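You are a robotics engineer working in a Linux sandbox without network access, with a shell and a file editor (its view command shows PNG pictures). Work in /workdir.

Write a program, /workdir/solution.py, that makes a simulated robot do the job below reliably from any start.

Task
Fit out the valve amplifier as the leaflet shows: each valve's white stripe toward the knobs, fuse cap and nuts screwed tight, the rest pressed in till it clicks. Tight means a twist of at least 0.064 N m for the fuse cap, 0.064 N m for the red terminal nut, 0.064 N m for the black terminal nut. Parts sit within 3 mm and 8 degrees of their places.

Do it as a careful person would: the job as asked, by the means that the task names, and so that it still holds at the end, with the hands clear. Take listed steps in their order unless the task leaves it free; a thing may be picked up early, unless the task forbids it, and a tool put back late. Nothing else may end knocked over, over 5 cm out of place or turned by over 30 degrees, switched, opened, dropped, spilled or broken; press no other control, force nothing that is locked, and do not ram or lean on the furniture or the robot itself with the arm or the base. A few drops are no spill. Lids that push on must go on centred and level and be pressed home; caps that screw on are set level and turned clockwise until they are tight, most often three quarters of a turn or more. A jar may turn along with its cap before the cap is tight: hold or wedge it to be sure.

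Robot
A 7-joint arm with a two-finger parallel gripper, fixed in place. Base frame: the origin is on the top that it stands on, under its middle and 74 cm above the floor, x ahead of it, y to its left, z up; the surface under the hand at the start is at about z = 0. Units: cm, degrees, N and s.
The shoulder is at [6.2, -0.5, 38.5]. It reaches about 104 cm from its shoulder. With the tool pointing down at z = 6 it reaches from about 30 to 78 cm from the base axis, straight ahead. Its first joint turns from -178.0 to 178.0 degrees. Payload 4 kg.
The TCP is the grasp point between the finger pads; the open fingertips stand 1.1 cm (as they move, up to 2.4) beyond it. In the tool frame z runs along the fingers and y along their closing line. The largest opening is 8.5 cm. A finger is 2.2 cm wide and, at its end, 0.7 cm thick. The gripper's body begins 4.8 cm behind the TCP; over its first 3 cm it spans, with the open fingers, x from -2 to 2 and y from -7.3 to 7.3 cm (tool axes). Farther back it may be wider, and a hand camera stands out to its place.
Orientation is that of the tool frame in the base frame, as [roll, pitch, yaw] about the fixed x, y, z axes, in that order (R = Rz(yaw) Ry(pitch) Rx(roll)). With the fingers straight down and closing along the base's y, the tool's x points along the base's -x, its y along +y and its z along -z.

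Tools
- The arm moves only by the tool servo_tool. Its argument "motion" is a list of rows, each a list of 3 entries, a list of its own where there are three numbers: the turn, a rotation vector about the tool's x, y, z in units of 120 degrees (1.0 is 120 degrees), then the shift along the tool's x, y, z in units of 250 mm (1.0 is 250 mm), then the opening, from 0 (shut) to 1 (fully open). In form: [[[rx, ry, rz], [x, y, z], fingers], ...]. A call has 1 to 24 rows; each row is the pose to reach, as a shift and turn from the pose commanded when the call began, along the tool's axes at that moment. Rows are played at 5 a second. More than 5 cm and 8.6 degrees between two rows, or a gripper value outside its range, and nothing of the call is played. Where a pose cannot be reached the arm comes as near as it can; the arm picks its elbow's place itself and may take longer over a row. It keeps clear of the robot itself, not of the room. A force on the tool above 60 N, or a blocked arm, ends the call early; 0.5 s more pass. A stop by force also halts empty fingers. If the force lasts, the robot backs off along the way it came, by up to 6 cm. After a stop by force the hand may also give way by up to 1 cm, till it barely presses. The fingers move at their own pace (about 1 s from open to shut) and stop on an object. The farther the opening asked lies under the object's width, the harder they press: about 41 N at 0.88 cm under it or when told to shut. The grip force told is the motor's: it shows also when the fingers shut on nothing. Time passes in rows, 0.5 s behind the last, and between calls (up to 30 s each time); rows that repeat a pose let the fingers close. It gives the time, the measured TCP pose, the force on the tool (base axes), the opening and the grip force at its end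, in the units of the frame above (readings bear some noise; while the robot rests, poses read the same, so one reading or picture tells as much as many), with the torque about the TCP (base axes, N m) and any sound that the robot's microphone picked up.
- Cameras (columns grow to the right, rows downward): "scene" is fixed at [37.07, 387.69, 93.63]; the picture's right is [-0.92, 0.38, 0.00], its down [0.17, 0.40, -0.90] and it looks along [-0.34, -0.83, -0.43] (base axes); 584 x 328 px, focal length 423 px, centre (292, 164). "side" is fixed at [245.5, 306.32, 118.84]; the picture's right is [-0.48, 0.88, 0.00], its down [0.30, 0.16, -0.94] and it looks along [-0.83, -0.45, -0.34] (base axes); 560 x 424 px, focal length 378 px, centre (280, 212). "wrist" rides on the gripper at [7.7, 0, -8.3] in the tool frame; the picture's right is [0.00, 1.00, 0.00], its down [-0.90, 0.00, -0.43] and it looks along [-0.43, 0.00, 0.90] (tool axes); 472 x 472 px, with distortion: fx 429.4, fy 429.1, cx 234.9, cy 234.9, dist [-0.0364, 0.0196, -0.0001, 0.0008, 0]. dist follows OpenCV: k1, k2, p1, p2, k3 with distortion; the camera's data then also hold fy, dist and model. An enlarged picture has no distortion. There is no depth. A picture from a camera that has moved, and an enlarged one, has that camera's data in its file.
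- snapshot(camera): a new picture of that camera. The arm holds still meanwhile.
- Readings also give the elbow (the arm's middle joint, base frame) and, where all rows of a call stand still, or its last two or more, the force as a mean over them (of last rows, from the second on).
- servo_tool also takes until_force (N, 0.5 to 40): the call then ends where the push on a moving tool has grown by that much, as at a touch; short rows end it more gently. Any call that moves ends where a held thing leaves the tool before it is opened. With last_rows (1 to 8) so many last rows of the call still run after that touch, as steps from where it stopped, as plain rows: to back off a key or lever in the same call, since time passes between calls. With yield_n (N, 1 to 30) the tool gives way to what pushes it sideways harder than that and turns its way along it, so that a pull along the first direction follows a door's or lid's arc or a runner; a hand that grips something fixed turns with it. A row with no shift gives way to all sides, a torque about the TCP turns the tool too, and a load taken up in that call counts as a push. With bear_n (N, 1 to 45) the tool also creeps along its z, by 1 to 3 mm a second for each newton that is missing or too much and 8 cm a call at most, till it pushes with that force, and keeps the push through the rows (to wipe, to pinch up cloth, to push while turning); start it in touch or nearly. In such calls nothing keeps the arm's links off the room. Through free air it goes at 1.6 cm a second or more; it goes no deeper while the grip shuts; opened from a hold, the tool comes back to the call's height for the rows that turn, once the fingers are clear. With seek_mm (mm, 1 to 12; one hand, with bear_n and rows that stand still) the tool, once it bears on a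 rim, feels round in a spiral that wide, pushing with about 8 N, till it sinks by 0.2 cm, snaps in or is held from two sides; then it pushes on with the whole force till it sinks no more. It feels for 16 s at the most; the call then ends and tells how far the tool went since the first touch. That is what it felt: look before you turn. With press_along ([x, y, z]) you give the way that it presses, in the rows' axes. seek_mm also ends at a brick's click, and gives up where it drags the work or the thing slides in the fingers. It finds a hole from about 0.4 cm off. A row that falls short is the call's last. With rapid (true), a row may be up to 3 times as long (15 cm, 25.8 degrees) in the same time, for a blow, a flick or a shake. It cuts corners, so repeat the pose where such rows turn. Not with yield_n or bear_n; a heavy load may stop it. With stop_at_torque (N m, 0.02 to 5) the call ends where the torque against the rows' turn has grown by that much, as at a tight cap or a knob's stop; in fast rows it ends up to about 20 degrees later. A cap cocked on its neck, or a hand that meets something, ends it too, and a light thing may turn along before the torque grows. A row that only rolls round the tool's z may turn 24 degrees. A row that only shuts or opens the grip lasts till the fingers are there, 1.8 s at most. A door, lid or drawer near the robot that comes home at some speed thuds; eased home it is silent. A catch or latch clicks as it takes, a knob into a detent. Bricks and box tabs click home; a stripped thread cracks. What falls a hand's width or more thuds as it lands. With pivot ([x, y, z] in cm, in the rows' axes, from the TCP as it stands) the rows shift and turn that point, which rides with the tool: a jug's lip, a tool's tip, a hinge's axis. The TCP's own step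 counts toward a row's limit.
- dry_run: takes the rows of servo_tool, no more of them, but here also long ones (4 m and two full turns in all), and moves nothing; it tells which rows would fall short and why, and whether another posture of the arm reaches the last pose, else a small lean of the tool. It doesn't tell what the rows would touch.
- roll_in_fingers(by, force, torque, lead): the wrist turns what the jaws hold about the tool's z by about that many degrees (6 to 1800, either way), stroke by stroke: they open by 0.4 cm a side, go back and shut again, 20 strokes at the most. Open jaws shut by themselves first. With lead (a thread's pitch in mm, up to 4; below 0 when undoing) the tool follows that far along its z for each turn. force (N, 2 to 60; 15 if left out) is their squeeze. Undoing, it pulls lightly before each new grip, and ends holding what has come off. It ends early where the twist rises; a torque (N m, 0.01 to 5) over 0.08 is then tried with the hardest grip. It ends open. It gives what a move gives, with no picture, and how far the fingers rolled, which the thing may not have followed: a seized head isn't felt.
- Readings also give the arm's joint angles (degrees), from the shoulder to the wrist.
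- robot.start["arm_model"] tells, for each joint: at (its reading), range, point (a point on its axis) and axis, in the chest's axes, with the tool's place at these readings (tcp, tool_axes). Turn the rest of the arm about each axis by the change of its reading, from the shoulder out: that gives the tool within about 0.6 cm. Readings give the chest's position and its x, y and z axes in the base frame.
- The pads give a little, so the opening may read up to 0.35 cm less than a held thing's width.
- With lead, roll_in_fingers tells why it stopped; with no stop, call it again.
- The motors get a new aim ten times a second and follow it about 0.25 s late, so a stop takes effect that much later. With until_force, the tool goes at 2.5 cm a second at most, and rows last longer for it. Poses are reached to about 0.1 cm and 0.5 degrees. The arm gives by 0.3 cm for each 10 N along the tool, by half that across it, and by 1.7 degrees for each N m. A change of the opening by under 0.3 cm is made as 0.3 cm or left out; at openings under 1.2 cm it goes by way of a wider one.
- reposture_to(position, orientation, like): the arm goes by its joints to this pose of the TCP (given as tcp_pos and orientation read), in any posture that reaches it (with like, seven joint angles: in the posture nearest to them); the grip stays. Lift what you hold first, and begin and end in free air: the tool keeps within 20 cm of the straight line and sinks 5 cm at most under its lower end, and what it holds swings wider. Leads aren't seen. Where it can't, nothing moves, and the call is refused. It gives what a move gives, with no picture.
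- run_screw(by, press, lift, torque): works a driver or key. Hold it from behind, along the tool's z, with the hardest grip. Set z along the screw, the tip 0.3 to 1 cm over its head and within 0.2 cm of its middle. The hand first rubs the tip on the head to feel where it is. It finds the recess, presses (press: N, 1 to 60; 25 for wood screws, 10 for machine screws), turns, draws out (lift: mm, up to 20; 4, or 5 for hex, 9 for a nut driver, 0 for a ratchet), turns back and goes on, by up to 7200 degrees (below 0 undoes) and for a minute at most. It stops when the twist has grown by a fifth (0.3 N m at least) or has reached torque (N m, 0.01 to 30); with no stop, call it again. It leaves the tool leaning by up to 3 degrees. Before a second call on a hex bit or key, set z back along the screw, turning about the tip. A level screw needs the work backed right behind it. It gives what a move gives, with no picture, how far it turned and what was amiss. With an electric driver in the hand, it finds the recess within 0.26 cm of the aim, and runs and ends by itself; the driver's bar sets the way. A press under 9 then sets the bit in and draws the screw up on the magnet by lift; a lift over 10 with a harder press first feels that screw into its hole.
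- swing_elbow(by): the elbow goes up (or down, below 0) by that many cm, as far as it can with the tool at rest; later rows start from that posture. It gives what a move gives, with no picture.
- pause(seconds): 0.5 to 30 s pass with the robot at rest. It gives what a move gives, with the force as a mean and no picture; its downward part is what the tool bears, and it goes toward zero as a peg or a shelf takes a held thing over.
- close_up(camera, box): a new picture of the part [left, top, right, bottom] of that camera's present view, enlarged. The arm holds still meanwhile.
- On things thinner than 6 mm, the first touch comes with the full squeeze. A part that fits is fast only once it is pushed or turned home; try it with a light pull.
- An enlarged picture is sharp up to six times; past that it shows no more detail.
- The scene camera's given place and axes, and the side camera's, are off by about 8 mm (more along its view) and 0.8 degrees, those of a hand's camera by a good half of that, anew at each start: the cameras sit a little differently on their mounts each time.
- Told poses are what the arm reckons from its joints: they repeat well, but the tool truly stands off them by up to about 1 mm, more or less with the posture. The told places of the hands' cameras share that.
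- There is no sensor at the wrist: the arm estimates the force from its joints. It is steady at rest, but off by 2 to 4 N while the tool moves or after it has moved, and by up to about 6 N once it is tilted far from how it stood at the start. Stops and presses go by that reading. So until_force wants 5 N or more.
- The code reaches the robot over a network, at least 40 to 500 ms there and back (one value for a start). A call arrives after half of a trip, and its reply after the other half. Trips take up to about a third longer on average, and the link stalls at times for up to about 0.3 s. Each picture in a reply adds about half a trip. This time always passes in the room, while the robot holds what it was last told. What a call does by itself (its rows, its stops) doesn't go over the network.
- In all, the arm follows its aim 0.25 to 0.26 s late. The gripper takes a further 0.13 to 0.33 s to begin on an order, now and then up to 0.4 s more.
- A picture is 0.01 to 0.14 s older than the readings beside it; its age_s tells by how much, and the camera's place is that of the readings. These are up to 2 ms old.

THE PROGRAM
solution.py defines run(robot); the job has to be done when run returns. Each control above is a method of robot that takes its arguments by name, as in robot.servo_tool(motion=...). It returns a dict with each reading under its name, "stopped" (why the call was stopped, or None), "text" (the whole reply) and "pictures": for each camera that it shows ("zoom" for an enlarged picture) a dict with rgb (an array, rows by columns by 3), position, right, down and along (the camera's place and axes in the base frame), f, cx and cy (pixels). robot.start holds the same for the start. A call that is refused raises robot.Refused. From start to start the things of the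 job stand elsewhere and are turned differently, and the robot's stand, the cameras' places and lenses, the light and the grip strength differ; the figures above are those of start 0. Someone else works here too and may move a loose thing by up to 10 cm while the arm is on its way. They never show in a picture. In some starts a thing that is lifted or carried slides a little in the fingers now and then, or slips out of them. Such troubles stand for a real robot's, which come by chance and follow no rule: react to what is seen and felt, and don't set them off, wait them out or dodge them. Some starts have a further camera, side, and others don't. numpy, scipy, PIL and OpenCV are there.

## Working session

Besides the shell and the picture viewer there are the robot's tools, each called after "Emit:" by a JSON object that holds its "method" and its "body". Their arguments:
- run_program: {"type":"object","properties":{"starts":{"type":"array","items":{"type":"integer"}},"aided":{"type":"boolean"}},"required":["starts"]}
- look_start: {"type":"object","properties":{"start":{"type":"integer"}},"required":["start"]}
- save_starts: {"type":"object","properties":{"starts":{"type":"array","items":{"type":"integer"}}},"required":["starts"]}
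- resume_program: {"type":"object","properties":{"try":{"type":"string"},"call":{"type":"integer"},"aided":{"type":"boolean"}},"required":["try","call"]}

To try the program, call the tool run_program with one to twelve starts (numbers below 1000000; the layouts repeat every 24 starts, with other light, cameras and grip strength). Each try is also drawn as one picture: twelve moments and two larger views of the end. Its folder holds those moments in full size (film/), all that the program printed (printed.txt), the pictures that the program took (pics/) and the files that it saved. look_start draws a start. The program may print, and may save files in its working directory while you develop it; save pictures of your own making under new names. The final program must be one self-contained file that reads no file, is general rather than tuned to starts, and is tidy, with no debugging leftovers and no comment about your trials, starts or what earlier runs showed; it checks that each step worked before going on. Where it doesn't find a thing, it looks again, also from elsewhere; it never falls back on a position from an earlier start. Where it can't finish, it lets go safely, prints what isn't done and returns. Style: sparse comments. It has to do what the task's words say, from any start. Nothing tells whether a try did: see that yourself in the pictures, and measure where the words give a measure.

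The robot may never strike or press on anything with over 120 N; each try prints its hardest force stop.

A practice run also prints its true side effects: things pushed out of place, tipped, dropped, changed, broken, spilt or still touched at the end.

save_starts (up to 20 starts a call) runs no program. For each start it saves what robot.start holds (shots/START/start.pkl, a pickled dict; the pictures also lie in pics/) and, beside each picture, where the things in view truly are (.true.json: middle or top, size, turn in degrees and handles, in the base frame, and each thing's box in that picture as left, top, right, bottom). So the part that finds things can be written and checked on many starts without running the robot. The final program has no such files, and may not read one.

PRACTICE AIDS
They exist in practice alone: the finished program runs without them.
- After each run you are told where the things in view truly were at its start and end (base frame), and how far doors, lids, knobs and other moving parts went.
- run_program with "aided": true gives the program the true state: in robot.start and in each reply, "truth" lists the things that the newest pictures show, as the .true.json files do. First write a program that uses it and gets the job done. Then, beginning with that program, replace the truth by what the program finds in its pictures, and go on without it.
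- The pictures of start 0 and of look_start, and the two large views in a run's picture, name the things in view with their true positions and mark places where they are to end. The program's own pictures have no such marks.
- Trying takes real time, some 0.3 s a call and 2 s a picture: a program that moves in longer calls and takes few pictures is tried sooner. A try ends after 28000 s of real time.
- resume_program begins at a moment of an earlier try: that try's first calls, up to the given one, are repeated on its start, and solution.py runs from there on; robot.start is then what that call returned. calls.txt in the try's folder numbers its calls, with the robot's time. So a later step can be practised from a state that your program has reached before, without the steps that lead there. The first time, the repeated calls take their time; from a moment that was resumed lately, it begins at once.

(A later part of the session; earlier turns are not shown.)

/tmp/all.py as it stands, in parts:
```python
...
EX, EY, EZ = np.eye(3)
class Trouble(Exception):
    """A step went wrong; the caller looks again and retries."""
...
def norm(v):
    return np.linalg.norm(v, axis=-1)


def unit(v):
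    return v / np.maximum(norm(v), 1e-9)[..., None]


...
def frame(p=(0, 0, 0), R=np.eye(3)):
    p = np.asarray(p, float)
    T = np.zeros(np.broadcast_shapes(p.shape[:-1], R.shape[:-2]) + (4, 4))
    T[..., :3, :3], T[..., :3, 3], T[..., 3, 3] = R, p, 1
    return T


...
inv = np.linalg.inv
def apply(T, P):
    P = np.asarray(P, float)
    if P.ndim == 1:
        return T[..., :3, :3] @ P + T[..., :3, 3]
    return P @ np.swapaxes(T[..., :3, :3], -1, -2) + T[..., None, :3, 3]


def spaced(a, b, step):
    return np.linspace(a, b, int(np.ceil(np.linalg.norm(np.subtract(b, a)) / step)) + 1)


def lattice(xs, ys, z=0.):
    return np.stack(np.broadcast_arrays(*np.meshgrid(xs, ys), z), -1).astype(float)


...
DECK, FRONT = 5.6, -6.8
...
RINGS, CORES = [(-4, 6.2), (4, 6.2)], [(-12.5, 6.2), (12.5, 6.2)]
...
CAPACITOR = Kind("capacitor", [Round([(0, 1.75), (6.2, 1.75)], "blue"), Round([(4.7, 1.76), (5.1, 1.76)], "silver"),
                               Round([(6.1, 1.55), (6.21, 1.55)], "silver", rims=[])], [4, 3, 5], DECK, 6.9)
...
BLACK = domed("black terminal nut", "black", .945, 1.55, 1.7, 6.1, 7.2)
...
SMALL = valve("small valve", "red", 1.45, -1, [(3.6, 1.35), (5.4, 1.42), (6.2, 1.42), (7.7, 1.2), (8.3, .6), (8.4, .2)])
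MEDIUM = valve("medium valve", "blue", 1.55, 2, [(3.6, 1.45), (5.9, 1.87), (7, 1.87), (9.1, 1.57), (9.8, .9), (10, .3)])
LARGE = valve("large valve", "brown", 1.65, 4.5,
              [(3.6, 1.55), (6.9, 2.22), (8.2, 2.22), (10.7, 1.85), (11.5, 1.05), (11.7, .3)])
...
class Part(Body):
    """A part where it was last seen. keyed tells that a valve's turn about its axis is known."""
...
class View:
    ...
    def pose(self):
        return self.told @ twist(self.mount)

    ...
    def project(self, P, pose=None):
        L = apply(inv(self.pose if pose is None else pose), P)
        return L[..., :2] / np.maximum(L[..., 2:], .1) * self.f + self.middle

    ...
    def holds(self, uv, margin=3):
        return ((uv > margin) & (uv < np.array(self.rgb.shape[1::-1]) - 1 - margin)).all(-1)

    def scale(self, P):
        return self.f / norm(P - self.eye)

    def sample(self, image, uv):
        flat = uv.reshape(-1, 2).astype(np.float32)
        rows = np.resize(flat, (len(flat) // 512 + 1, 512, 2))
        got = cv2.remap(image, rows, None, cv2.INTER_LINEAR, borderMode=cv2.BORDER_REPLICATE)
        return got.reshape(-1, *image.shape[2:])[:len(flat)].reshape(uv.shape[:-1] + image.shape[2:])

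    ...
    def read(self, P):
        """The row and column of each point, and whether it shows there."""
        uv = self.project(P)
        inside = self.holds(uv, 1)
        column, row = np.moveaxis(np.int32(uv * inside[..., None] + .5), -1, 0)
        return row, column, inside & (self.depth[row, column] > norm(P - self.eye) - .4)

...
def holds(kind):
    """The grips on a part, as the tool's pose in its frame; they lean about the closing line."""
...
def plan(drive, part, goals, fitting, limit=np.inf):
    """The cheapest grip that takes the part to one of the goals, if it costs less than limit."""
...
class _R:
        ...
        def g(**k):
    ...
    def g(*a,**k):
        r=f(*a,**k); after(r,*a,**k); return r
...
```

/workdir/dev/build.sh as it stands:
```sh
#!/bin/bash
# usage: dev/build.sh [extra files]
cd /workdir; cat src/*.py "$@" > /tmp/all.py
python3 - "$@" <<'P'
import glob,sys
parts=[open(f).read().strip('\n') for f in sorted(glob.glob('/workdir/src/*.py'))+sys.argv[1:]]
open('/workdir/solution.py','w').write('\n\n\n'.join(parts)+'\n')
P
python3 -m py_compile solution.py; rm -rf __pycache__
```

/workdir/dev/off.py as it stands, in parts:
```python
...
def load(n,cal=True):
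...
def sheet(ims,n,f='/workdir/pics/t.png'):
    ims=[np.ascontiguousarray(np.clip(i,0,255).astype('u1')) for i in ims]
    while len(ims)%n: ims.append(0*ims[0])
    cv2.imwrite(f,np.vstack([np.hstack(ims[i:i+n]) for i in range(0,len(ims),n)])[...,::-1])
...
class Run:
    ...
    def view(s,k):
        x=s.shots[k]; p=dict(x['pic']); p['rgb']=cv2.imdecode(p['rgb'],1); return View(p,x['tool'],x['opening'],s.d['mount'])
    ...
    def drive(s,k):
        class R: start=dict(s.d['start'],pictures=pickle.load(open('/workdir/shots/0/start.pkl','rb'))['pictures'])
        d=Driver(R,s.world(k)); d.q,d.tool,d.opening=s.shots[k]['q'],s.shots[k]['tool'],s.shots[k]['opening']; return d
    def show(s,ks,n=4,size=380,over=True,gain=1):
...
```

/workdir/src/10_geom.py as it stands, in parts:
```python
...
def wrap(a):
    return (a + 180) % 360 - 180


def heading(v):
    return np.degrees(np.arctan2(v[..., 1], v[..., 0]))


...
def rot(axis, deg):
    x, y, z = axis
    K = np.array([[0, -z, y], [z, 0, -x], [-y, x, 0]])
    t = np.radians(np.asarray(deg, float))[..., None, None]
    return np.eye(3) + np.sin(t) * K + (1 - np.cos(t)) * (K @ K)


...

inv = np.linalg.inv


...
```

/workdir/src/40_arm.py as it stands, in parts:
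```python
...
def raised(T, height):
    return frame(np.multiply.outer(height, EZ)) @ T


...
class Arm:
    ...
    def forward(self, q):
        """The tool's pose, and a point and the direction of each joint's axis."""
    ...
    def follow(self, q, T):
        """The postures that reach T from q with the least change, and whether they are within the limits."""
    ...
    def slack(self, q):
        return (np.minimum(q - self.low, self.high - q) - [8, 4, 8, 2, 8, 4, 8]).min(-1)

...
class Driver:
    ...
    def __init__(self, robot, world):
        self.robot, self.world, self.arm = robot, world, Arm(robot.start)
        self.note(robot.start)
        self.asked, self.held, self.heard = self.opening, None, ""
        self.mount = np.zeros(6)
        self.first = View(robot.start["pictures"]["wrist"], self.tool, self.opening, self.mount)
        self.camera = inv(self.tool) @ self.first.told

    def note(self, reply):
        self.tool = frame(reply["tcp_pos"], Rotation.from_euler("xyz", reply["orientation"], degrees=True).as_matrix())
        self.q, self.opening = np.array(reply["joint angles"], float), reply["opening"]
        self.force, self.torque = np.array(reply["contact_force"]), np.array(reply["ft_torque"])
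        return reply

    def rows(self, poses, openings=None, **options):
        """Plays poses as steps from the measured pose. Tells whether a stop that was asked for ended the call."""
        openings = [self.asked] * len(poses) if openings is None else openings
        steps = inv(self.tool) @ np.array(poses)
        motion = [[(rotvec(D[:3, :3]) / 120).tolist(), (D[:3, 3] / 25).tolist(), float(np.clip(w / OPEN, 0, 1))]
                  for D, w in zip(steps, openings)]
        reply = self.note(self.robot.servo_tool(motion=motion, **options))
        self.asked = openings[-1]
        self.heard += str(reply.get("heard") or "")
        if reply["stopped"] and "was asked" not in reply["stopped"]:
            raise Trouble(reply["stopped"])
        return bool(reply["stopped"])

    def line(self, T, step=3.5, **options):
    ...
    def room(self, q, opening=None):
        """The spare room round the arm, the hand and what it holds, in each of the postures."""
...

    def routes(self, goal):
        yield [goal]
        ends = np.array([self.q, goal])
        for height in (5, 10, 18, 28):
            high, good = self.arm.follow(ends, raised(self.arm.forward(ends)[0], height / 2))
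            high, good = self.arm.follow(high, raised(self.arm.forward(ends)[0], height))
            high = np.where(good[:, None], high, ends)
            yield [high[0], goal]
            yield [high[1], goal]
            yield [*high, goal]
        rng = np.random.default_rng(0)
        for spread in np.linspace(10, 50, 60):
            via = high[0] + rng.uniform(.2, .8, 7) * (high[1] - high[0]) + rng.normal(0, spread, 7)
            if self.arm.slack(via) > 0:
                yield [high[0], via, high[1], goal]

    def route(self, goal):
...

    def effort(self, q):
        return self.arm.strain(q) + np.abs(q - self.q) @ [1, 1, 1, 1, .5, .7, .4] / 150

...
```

```bash
cd /workdir; export OMP_NUM_THREADS=1 OPENBLAS_NUM_THREADS=1; cat > /tmp/t1.py <<'E'
exec(open('/workdir/dev/off.py').read())
R=Run('021'); print(sorted(R.shots)[:80])
for k,place,kind in ((42,RINGS[0],CAPACITOR),):
    d=R.drive(k); w=d.world
    part=min((p for p in w.parts if p.kind is kind),key=lambda p:norm(p.middle-[39,40,2]))
    seat=Part(kind,w.amp.pose@frame((*place,kind.home)))
    pl=plan(d,part,[seat],True,7)
    print(pl.cost,pl.taking.posture,pl.leaving.posture,pl.taking.rise)
    d.q=pl.taking.posture; d.held=part; part.grasp=inv(pl.taking.tool)@part.pose; w.parts.remove(part); d.opening=3.4
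    st=d.route(pl.leaving.posture); print(np.array(st))
    for q in np.linspace(d.q,st[0],9):
        T=d.arm.forward(q[None])[0][0]; print(q,T[:3,3],T[:3,2])
print(d.arm.low,d.arm.high)
E
python3 /tmp/t1.py
```

```text
[0, 1, 2, 3, 4, 5, 6, 7, 8, 9, 10, 11, 12, 13, 14, 15, 16, 17, 18, 19, 20, 21, 22, 23, 24, 25, 26, 27, 28, 29, 30, 31, 32, 33, 34, 35, 36, 37, 38, 39, 40, 41, 42, 43, 44, 45, 46, 47, 48, 49, 50, 51, 52, 53, 54, 55, 56, 57, 58, 59, 60, 61, 62, 63, 64, 65, 606, 607, 608, 609, 610, 611, 612, 613, 614, 615, 616, 617, 618, 619]
5.515120333412046 [  80.91   63.57   -0.96   81.61 -123.86  -77.55   32.53] [  -1.66   36.39   -3.15  112.44 -145.37  -53.51 -147.67] 13.561413029035942
[[  80.69   58.1    -1.35   82.59 -124.44  -80.3    36.17]
 [  -1.66   36.39   -3.15  112.44 -145.37  -53.51 -147.67]]
[  80.91   63.57   -0.96   81.61 -123.86  -77.55   32.53] [37.27 41.37 15.97] [ 0.75 -0.44 -0.5 ]
[  80.88   62.88   -1.01   81.73 -123.93  -77.9    32.99] [37.28 41.4  16.6 ] [ 0.75 -0.44 -0.5 ]
[  80.85   62.2    -1.06   81.86 -124.01  -78.24   33.44] [37.28 41.42 17.23] [ 0.75 -0.44 -0.5 ]
[  80.82   61.52   -1.11   81.98 -124.08  -78.58   33.9 ] [37.29 41.43 17.85] [ 0.75 -0.44 -0.5 ]
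[  80.8    60.83   -1.15   82.1  -124.15  -78.93   34.35] [37.29 41.43 18.48] [ 0.75 -0.44 -0.5 ]
[  80.77   60.15   -1.2    82.22 -124.23  -79.27   34.81] [37.29 41.43 19.1 ] [ 0.75 -0.44 -0.5 ]
[  80.74   59.47   -1.25   82.35 -124.3   -79.61   35.26] [37.28 41.42 19.73] [ 0.75 -0.44 -0.5 ]
[  80.72   58.78   -1.3    82.47 -124.37  -79.95   35.71] [37.28 41.4  20.35] [ 0.75 -0.44 -0.5 ]
[  80.69   58.1    -1.35   82.59 -124.44  -80.3    36.17] [37.27 41.37 20.97] [ 0.75 -0.44 -0.5 ]
[-175. -126. -175.    2. -175. -117. -175.] [175. 126. 175. 145. 175. 117. 175.]
```

```bash
cd /workdir; cat > /tmp/x.py <<'E'
import pickle,os
def run(robot):
    np.set_printoptions(precision=1,suppress=True,linewidth=200)
    print(list(robot.start), os.getcwd())
    try:
        d=pickle.load(open('/workdir/runs/021_start9/data.pkl','rb')); print('read ok'); st=d['start']
    except Exception as e:
        print('no read',e); st=robot.start
    arm=Arm(st)
    q0=np.array(robot.start['joint angles']); print(q0)
    goal=np.array([-1.66,36.39,-3.15,112.44,-145.37,-53.51,-147.67])
    def go(q):
        T=arm.forward(q[None])[0][0]
        try:
            r=robot.reposture_to(position=T[:3,3].tolist(),orientation=Rotation.from_matrix(T[:3,:3]).as_euler('xyz',degrees=True).tolist(),like=q.tolist())
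            return np.array(r['joint angles'])-q
        except robot.Refused as e: return 'refused'
    q0=np.array([80.69,58.1,-1.35,82.59,-124.44,-80.3,36.17]); print(go(q0))
    for n in (1,2,3,4):
        out=[go(q) for q in np.linspace(q0,goal,n+1)[1:]]
        print(n,out)
        print('back',[go(q) for q in np.linspace(goal,q0,9)[1:]][-1])
E
dev/build.sh /tmp/x.py
```

```text
(no output)
```

Emit:
{"method": "resume_program", "body": {"try": "runs/021_start9", "call": 159, "aided": true}}

```text
start 9: the program ran to its end; ended at 502 s after 43 calls; force stops 0; side effects: va can2 is still touched; picture: runs/022_start9/film.png
truly, at the start (base frame, cm): fuse middle [50.6, 2.0, 1.6], turned -135.0 degrees; transformer cover middle [10.6, -45.2, 2.9], turned -134.0 degrees; lamp lens middle [46.9, 19.0, 0.8], turned -167.0 degrees; small valve middle [47.7, 7.9, 1.4], turned 124.0 degrees; small valve middle [61.7, 17.9, 1.4], turned 62.0 degrees; valve shield middle [72.5, -4.5, 2.1], turned 149.0 degrees; valve shield middle [39.4, 12.8, 2.1], turned -64.0 degrees; medium valve middle [70.4, 9.0, 1.8], turned 14.0 degrees; large valve middle [31.1, 24.6, 2.0], turned 49.0 degrees; large valve middle [19.9, 11.2, 2.0], turned -26.0 degrees; valve holder middle [58.0, 4.2, 0.8], turned -135.0 degrees; thumb wheel middle [68.1, 14.6, 0.4], turned -136.0 degrees; switch tip middle [63.3, 19.5, 0.9], turned -134.0 degrees; thumb wheel middle [72.5, 10.2, 0.4], turned -135.0 degrees; amplifier chassis middle [31.8, -12.0, 5.3], turned -135.0 degrees; orange knob middle [59.0, 23.6, 0.8], turned -135.0 degrees
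truly, at the end (base frame, cm): transformer cover middle [45.0, -7.6, 8.5], turned 45.0 degrees; transformer cover middle [27.4, -25.3, 8.5], turned -135.0 degrees; capacitor middle [39.0, 40.4, 20.3], turned 59.0 degrees; lamp lens middle [46.9, 19.0, 0.8], turned -167.0 degrees; small valve middle [47.7, 7.9, 1.4], turned 124.0 degrees; small valve middle [61.7, 17.9, 1.4], turned 62.0 degrees; valve shield middle [72.5, -4.5, 2.1], turned 149.0 degrees; valve shield middle [39.4, 12.8, 2.1], turned -64.0 degrees; medium valve middle [70.4, 9.0, 1.8], turned 14.0 degrees; large valve middle [31.1, 24.6, 2.0], turned 49.0 degrees; large valve middle [19.9, 11.2, 2.0], turned -26.0 degrees; black knob middle [61.2, 33.6, 0.8], turned -135.0 degrees; orange knob middle [59.0, 23.6, 0.8], turned -135.0 degrees; black knob middle [63.1, 27.7, 0.8], turned -135.0 degrees; orange knob middle [67.2, 31.8, 0.8], turned -135.0 degrees; switch tip middle [63.3, 19.5, 0.9], turned -134.0 degrees
['stopped', 'text', 'time_s', 'tcp_pos', 'orientation', 'contact_force', 'ft_torque', 'opening', 'grip_force', 'joint angles', 'elbow', "joints allow a turn about the tool's z of", 'chest position', 'chest axes', 'truth', 'pictures', 'arm_model'] /workdir/runs/022_start9
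read ok
[  79.8   63.4   -2.9   82.  -122.5  -78.3   32. ]
[-1.3  0.1 -2.4 -0.1  1.3 -1.3 -0.6]
1 ['refused']
back [-1.   0.1 -1.6  0.   1.  -0.8 -1. ]
2 [array([ 0.6,  0.2,  0.6, -0. , -0.3,  0.2,  0.1]), array([ 0.7, -0.1,  0.9,  0.3, -0.4,  0.6,  0.6])]
back [-1.   0.  -1.8  0.   1.1 -0.8 -0.8]
3 [array([-0.4,  0.1, -0.8, -0.1,  0.3, -0.5, -0.3]), array([-0.2,  0.1, -0.1, -0.1, -0.1, -0.1,  0.2]), array([ 0.7, -0.1,  1.2,  0.1, -0.8,  0.5,  1.4])]
back [-0.9  0.2 -1.6 -0.1  1.1 -1.  -0.7]
4 [array([-0.5,  0. , -0.6, -0.2,  0.2, -0.3, -0. ]), array([-0.3, -0. , -0.4, -0. ,  0.2, -0.2, -0.1]), array([ 0.3, -0.2,  0.7,  0.1, -0.5,  0.4,  0.8]), array([ 1.2,  0. ,  1.8, -0.2, -1.2,  0.4,  1.3])]
back [-1.   0.1 -1.8  0.   1.  -0.9 -0.9]
```

```bash
cd /workdir; ls -l --time-style=full-iso runs/020_*/data.pkl runs/019_*/data.pkl | awk '{print $7,$9}' | cut -c1-8,19-60; python3 - <<'E'
import pickle,numpy as np,collections
d=pickle.load(open('dev/truepose.pkl','rb'))
c=collections.defaultdict(collections.Counter)
for n,L in d.items():
    for name,T in L:
        t=np.degrees(np.arccos(np.clip(T[2,2],-1,1))); c[name][(int(round(t/10)*10),round(float(T[2,3]),0))]+=1
for k,v in c.items(): print(k,dict(v))
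E
cat runs/021_start9/printed.txt | head -20; df -h /workdir | tail -1
```

```text
06:17:21 runs/019_start1/data.pkl
06:17:22 runs/019_start10/data.pkl
06:17:30 runs/019_start2/data.pkl
06:17:42 runs/019_start3/data.pkl
06:17:36 runs/019_start5/data.pkl
06:17:34 runs/019_start6/data.pkl
06:17:22 runs/019_start7/data.pkl
06:17:32 runs/019_start8/data.pkl
06:17:32 runs/019_start9/data.pkl
06:18:57 runs/020_start11/data.pkl
06:19:00 runs/020_start12/data.pkl
06:19:13 runs/020_start13/data.pkl
06:18:55 runs/020_start14/data.pkl
06:18:44 runs/020_start15/data.pkl
06:18:59 runs/020_start16/data.pkl
06:18:55 runs/020_start17/data.pkl
06:18:56 runs/020_start18/data.pkl
06:18:50 runs/020_start19/data.pkl
fuse {(0, 0.0): 20}
transformer cover {(0, 0.0): 40}
capacitor {(90, 2.0): 38, (0, -0.0): 2}
lamp lens {(0, 0.0): 20}
small knob {(0, 0.0): 20}
small valve {(90, 1.0): 38, (0, 0.0): 2}
valve shield {(90, 2.0): 39, (0, 0.0): 1}
medium valve {(90, 2.0): 19, (0, 0.0): 1}
large valve {(0, 0.0): 4, (90, 2.0): 32, (80, 2.0): 3, (80, 1.0): 1}
black terminal nut {(0, 0.0): 20}
large knob {(0, -0.0): 20}
fuse cap {(0, 0.0): 20}
red terminal nut {(0, 0.0): 20}
Not done: the capacitor.
Not done: the black terminal nut.
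Not done: the small knob.
Not done: the small valve.
solution.py:1492: UserWarning: Gimbal lock detected. Setting third angle to zero since it is not possible to uniquely determine all angles.
  drive.travel([plan.leaving.posture])
solution.py:775: UserWarning: Gimbal lock detected. Setting third angle to zero since it is not possible to uniquely determine all angles.
  self.swing(stop)
Not done: the valve shield.
Not done: the valve shield.
Not done: the large valve.
Not done: the large valve.
/dev/vda        252G  2.3G   79G   3% /
```

```bash
cd /workdir; export OMP_NUM_THREADS=1 OPENBLAS_NUM_THREADS=1; cat > /tmp/t1.py <<'E'
exec(open('/workdir/dev/off.py').read())
R=Run('021'); print(sorted(R.shots)[80:])
R.show([1981,1982,1992,1993,1432,1433,55,56,621,622,2711,2712],4,330,over=False,gain=1.3)
E
python3 /tmp/t1.py
```

```text
[620, 621, 622, 623, 624, 626, 627, 629, 630, 991, 992, 993, 994, 995, 996, 997, 998, 999, 1000, 1001, 1002, 1003, 1004, 1005, 1006, 1007, 1423, 1424, 1425, 1426, 1427, 1428, 1429, 1430, 1431, 1432, 1433, 1434, 1435, 1436, 1977, 1978, 1979, 1980, 1981, 1982, 1983, 1984, 1985, 1986, 1987, 1988, 1989, 1990, 1991, 1992, 1993, 2123, 2124, 2702, 2703, 2704, 2705, 2706, 2707, 2708, 2709, 2710, 2711, 2712, 2713, 2714, 2715, 2716, 2717, 2718, 2719, 2720, 2721, 2722, 2723, 2724, 2725, 2726, 2727, 2728, 2730, 2731, 2733, 2734, 2736, 2737, 2739, 2740, 2742, 2743, 2744, 2745, 2746]
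```

View /workdir/pics/t.png

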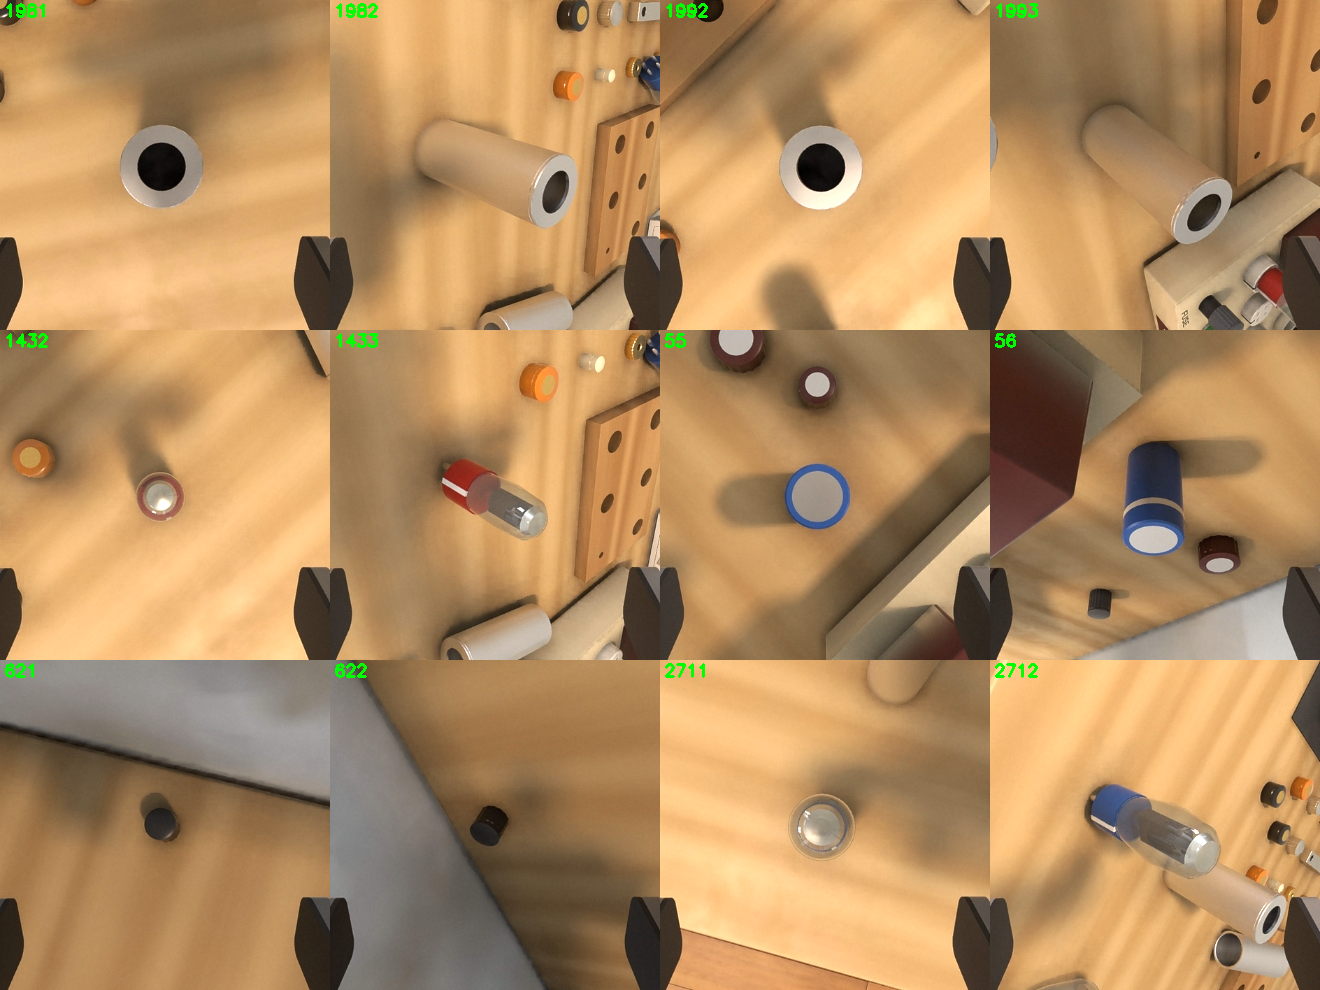

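```bash
cd /workdir; export OMP_NUM_THREADS=1 OPENBLAS_NUM_THREADS=1
cat > /tmp/t1.py <<'E'
exec(open('/workdir/dev/off.py').read())
R=Run('021')
for k,place,kind in ((623,(13.8,FRONT),BLACK),):
    d=R.drive(k); w=d.world
    part=min((p for p in w.parts if p.kind is kind),key=lambda p:norm(p.middle-[15,-51,1]))
    seat=Part(kind,w.amp.pose@frame((*place,kind.home)))
    pl=plan(d,part,[seat],True,20)
    print(pl.cost,pl.taking.posture,pl.leaving.posture,pl.taking.rise,d.q)
    d.q=pl.taking.posture; d.held=part; part.grasp=inv(pl.taking.tool)@part.pose; w.parts.remove(part); d.opening=1.87
    print(d.room(np.array([d.q,pl.leaving.posture])))
    for i,st in enumerate(d.routes(pl.leaving.posture)):
        q = np.vstack([spaced(a, b, 2.) for a, b in zip([d.q, *st], st)])
        r=d.room(q); print(i,r.min(),r.argmin(),len(r),d.arm.forward(q)[0][:,2,3].min())
        if i>14: break
E
python3 /tmp/t1.py
```

```text
3.3253605543416365 [ -78.15   40.99  -12.37  101.25 -138.21  -38.39  -99.03] [-57.46  28.11   0.45 131.92  -1.45  37.97  -0.93] 13.529399050460313 [ -70.3   53.9   -0.2  102.8 -132.1  -22.3 -109.4]
[0.78 2.  ]
0 0.22100855681185294 6 96 15.492301852790412
1 -1.0256269307792452 21 105 15.827738203397537
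2 0.18101462603183904 6 107 16.60967307828473
3 -0.9982373842272579 21 116 16.60967307828473
4 -2.5465672649966025 30 113 16.02837168443432
5 0.12832031588843762 6 116 16.60967307828473
6 -2.4102976970919188 29 134 16.60967307828473
7 -5.316795125428319 42 125 16.200430253147907
8 0.015734698423514715 7 131 16.60967307828473
9 -4.783179744190496 40 160 16.60967307828473
10 -8.934371683513055 59 142 16.28549054147203
11 -4.338471891877883 42 149 16.60967307828473
12 -7.583496436174533 55 195 16.60967307828473
13 -9.433582041008957 81 201 16.60967307828473
14 -4.375156210915857 91 202 16.60967307828473
15 -3.8039751681001617 86 200 16.60967307828473
```

```bash
cd /workdir; export OMP_NUM_THREADS=1 OPENBLAS_NUM_THREADS=1; cat > /tmp/t1.py <<'E'
exec(open('/workdir/dev/off.py').read())
R=Run('021'); rows=[]
for kind in (SMALL,MEDIUM,LARGE):
    ims=[]
    for k in sorted(R.shots):
        if k<26: continue
        x=R.shots[k]; v=None
        for a,T,seat in R.shots[k if x['held'] or k+1 not in R.shots else k+1]['parts']:
            if a!=kind.name or not x['truth']: continue
            v=v or R.view(k); m=apply(T,EZ*kind.height/2)
            if not any(t['name']==a and norm(m-t['centre'])<.25 for t in x['truth']): continue
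            d=unit(v.eye-m)
            if abs(d@T[:3,2])>.3 or v.scale(m)<18 or not v.holds(v.project(apply(T,np.outer([0,1],EZ*kind.height)))).all(): continue
            side=unit(np.cross(d,T[:3,2])); g=lattice(np.arange(-.5,12.5,1/30),np.arange(-2.5,2.5,1/30))
            im=np.ascontiguousarray(v.sample(v.rgb,v.project(T[:3,3]+g[...,:1]*T[:3,2]+g[...,1:2]*side)))*1.2
            for z in range(13): im[:6 if z%5 else 14,int((z+.5)*30)]=(0,255,0)
            for y in range(-2,3): im[int((y+2.5)*30),:8]=(0,255,0)
            ims.append(im)
    print(len(ims)); rows+=(ims*3)[:2]+[np.mean(ims,0)]
sheet(rows,3)
E
python3 /tmp/t1.py
```

```text
2
2
4
```

View /workdir/pics/t.png

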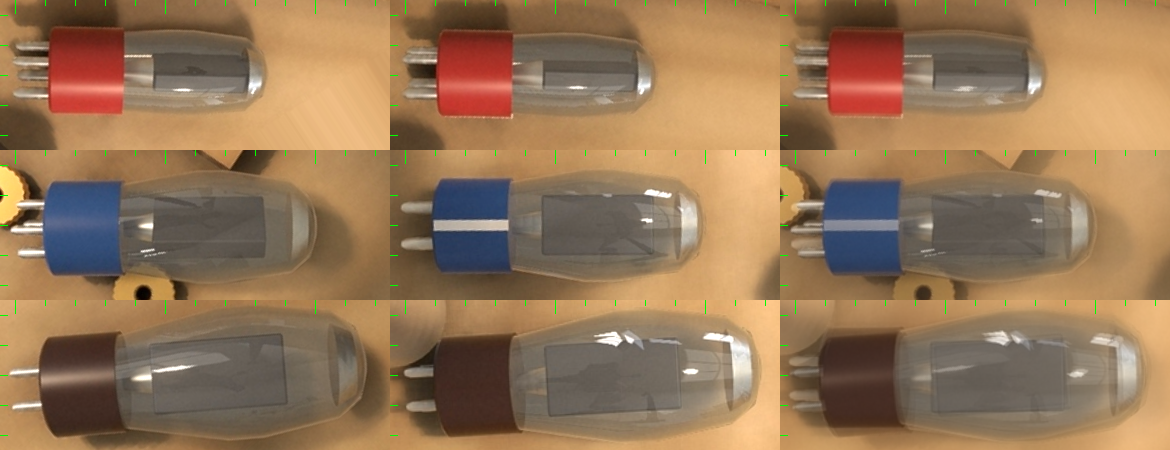

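```bash
cd /workdir; python3 - <<'E'
import re
s=open('src/40_arm.py').read()
a=s.index('    def routes(self, goal):'); b=s.index('    def effort(self, q):')
s=s[:a]+'''    def routes(self, goal, free):
        """Ways to goal as lists of postures: straight, then over the top, then along two trees grown at random."""
        yield [self.q, goal]
        ends = np.array([self.q, goal])
        for height in (5, 10, 18):
            high, good = self.arm.follow(ends, raised(self.arm.forward(ends)[0], height / 2))
            high, good = self.arm.follow(high, raised(self.arm.forward(ends)[0], height))
            yield from ([self.q, *via, goal] for via in (high[:1], high[1:], high) if good.all())
        trees = [[self.q]], [[goal]]
        for n in range(300):
            near, far = trees[n % 2], trees[1 - n % 2]
            path = near[self.dice.integers(len(near))]
            step = path[-1] + self.dice.normal(0, self.dice.uniform(4, 25), 7) + unit(far[0][0] - path[-1]) * 15
            if self.arm.slack(step) > 0 and free(path[-1], step):
                near.append(path + [step])
                other = min(far, key=lambda p: norm(p[-1] - step))
                if free(step, other[-1]):
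                    yield (near[-1] + other[::-1])[::1 - n % 2 * 2]

    def route(self, goal):
        ends = np.array([self.q, goal])
        need = min(1.5, self.room(ends).min() - .3)
        floor = min(20, self.arm.forward(ends)[0][:, 2, 3].min()) - 1.5

        def free(a, b):
            q = spaced(a, b, 2.)
            return self.arm.forward(q)[0][:, 2, 3].min() > floor and all(
                self.room(q[k::4]).min() > need for k in range(min(4, len(q))))

        for path in self.routes(goal, free):
            if all(map(free, path, path[1:])):
                for k in range(len(path) - 2, 0, -1):
                    if len(path) > 4 and free(path[k - 1], path[k + 1]):
                        del path[k]
                return path[1:]

    def swing(self, goal):
        """Goes straight in joint space, in pieces that bend little."""
        T = self.arm.forward(np.linspace(self.q, goal, 15))[0]
        P, far = T[:, :3, 3], np.abs(goal - self.q).max()
        if norm(P - np.linspace(P[0], P[-1], 15)).max() < 12 and P[:, 2].min() > min(P[0, 2], P[-1, 2]) - 3:
            try:
                if far > .5:
                    self.check(self.robot.reposture_to(position=P[-1].tolist(), orientation=euler(T[-1, :3, :3]), like=goal.tolist()))
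                return
            except self.robot.Refused:
                if far < 15:
                    raise
        self.swing((self.q + goal) / 2)
        self.swing(goal)

    def travel(self, goals):
        """Goes to the first of the postures that can be reached and gives its index."""
        for k, goal in enumerate(goals[:6]):
            with suppress(self.robot.Refused):
                if stops := self.route(goal):
                    for stop in stops:
                        self.swing(stop)
                    return k
        raise Trouble("no free way there")

'''+s[b:]
s=s.replace('''        reply = self.note(self.robot.servo_tool(motion=motion, **options))
        self.asked = openings[-1]
        self.heard += str(reply.get("heard") or "")
        if reply["stopped"] and "was asked" not in reply["stopped"]:
            raise Trouble(reply["stopped"])
        return bool(reply["stopped"])
''','''        self.asked = openings[-1]
        return self.check(self.robot.servo_tool(motion=motion, **options), "seek_mm" in options)
''')
s=s.replace('''        self.force, self.torque = np.array(reply["contact_force"]), np.array(reply["ft_torque"])
        return reply
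''','''        self.force, self.torque = np.array(reply["contact_force"]), np.array(reply["ft_torque"])

    def check(self, reply, feeling=False):
        self.note(reply)
        self.heard += str(reply.get("heard") or "")
        if self.held and self.opening < self.held.width - .55:
            raise Trouble(f"the {self.held.kind.name} slipped out")
        if reply["stopped"] and not feeling and "was asked" not in reply["stopped"]:
            raise Trouble(reply["stopped"])
        return bool(reply["stopped"])
''')
s=s.replace('''        self.mount = np.zeros(6)
''','''        self.mount, self.dice = np.zeros(6), np.random.default_rng(0)
''')
open('src/40_arm.py','w').write(s)
s=open('src/10_geom.py').read()
s=s.replace('''inv = np.linalg.inv
''','''def euler(R):
    roll = heading(R[2, :0:-1])
    rest = R @ rot(EX, -roll)
    return [float(a) for a in (roll, heading(rest[2, ::-2] * [1, -1]), wrap(heading(rest[:, 1]) - 90))]


inv = np.linalg.inv
''')
open('src/10_geom.py','w').write(s)
E
export OMP_NUM_THREADS=1 OPENBLAS_NUM_THREADS=1; cat > /tmp/t1.py <<'E'
exec(open('/workdir/dev/off.py').read())
for R_ in [Rotation.random().as_matrix() for _ in range(100)]+[rot(EZ,30)@rot(EY,90),rot(EZ,30)@rot(EY,-90)@rot(EX,20)]:
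    assert np.abs(Rotation.from_euler('xyz',euler(R_),degrees=True).as_matrix()-R_).max()<1e-6
R=Run('021')
for k,place,kind in ((623,(13.8,FRONT),BLACK),):
    d=R.drive(k); w=d.world
    part=min((p for p in w.parts if p.kind is kind),key=lambda p:norm(p.middle-[15,-51,1]))
    seat=Part(kind,w.amp.pose@frame((*place,kind.home)))
    pl=plan(d,part,[seat],True,20)
    d.q=pl.taking.posture; d.held=part; part.grasp=inv(pl.taking.tool)@part.pose; w.parts.remove(part); d.opening=1.87
    for i in range(4):
        t=time.time(); print(np.array(d.route(pl.leaving.posture)),time.time()-t)
E
python3 /tmp/t1.py
```

```text
[[-57.51  16.55 -16.16 121.74  -8.55  14.83 -12.24]
 [-57.46  28.11   0.45 131.92  -1.45  37.97  -0.93]] 0.18819022178649902
[[ -68.93   42.03  -18.32  103.66 -123.59  -39.77  -88.98]
 [ -95.79   23.09  -20.99  123.8   -39.03   51.13   -9.17]
 [ -57.46   28.11    0.45  131.92   -1.45   37.97   -0.93]] 0.2926633358001709
[[-60.33  22.15 -13.47 131.84 -17.44  22.57 -18.17]
 [-57.46  28.11   0.45 131.92  -1.45  37.97  -0.93]] 0.17642545700073242
[[-49.61   8.57  -9.02 139.93 -55.48  41.42 -32.17]
 [-38.49  37.47  13.22 126.07 -45.42  55.05 -52.2 ]
 [-57.46  28.11   0.45 131.92  -1.45  37.97  -0.93]] 0.19597291946411133
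```

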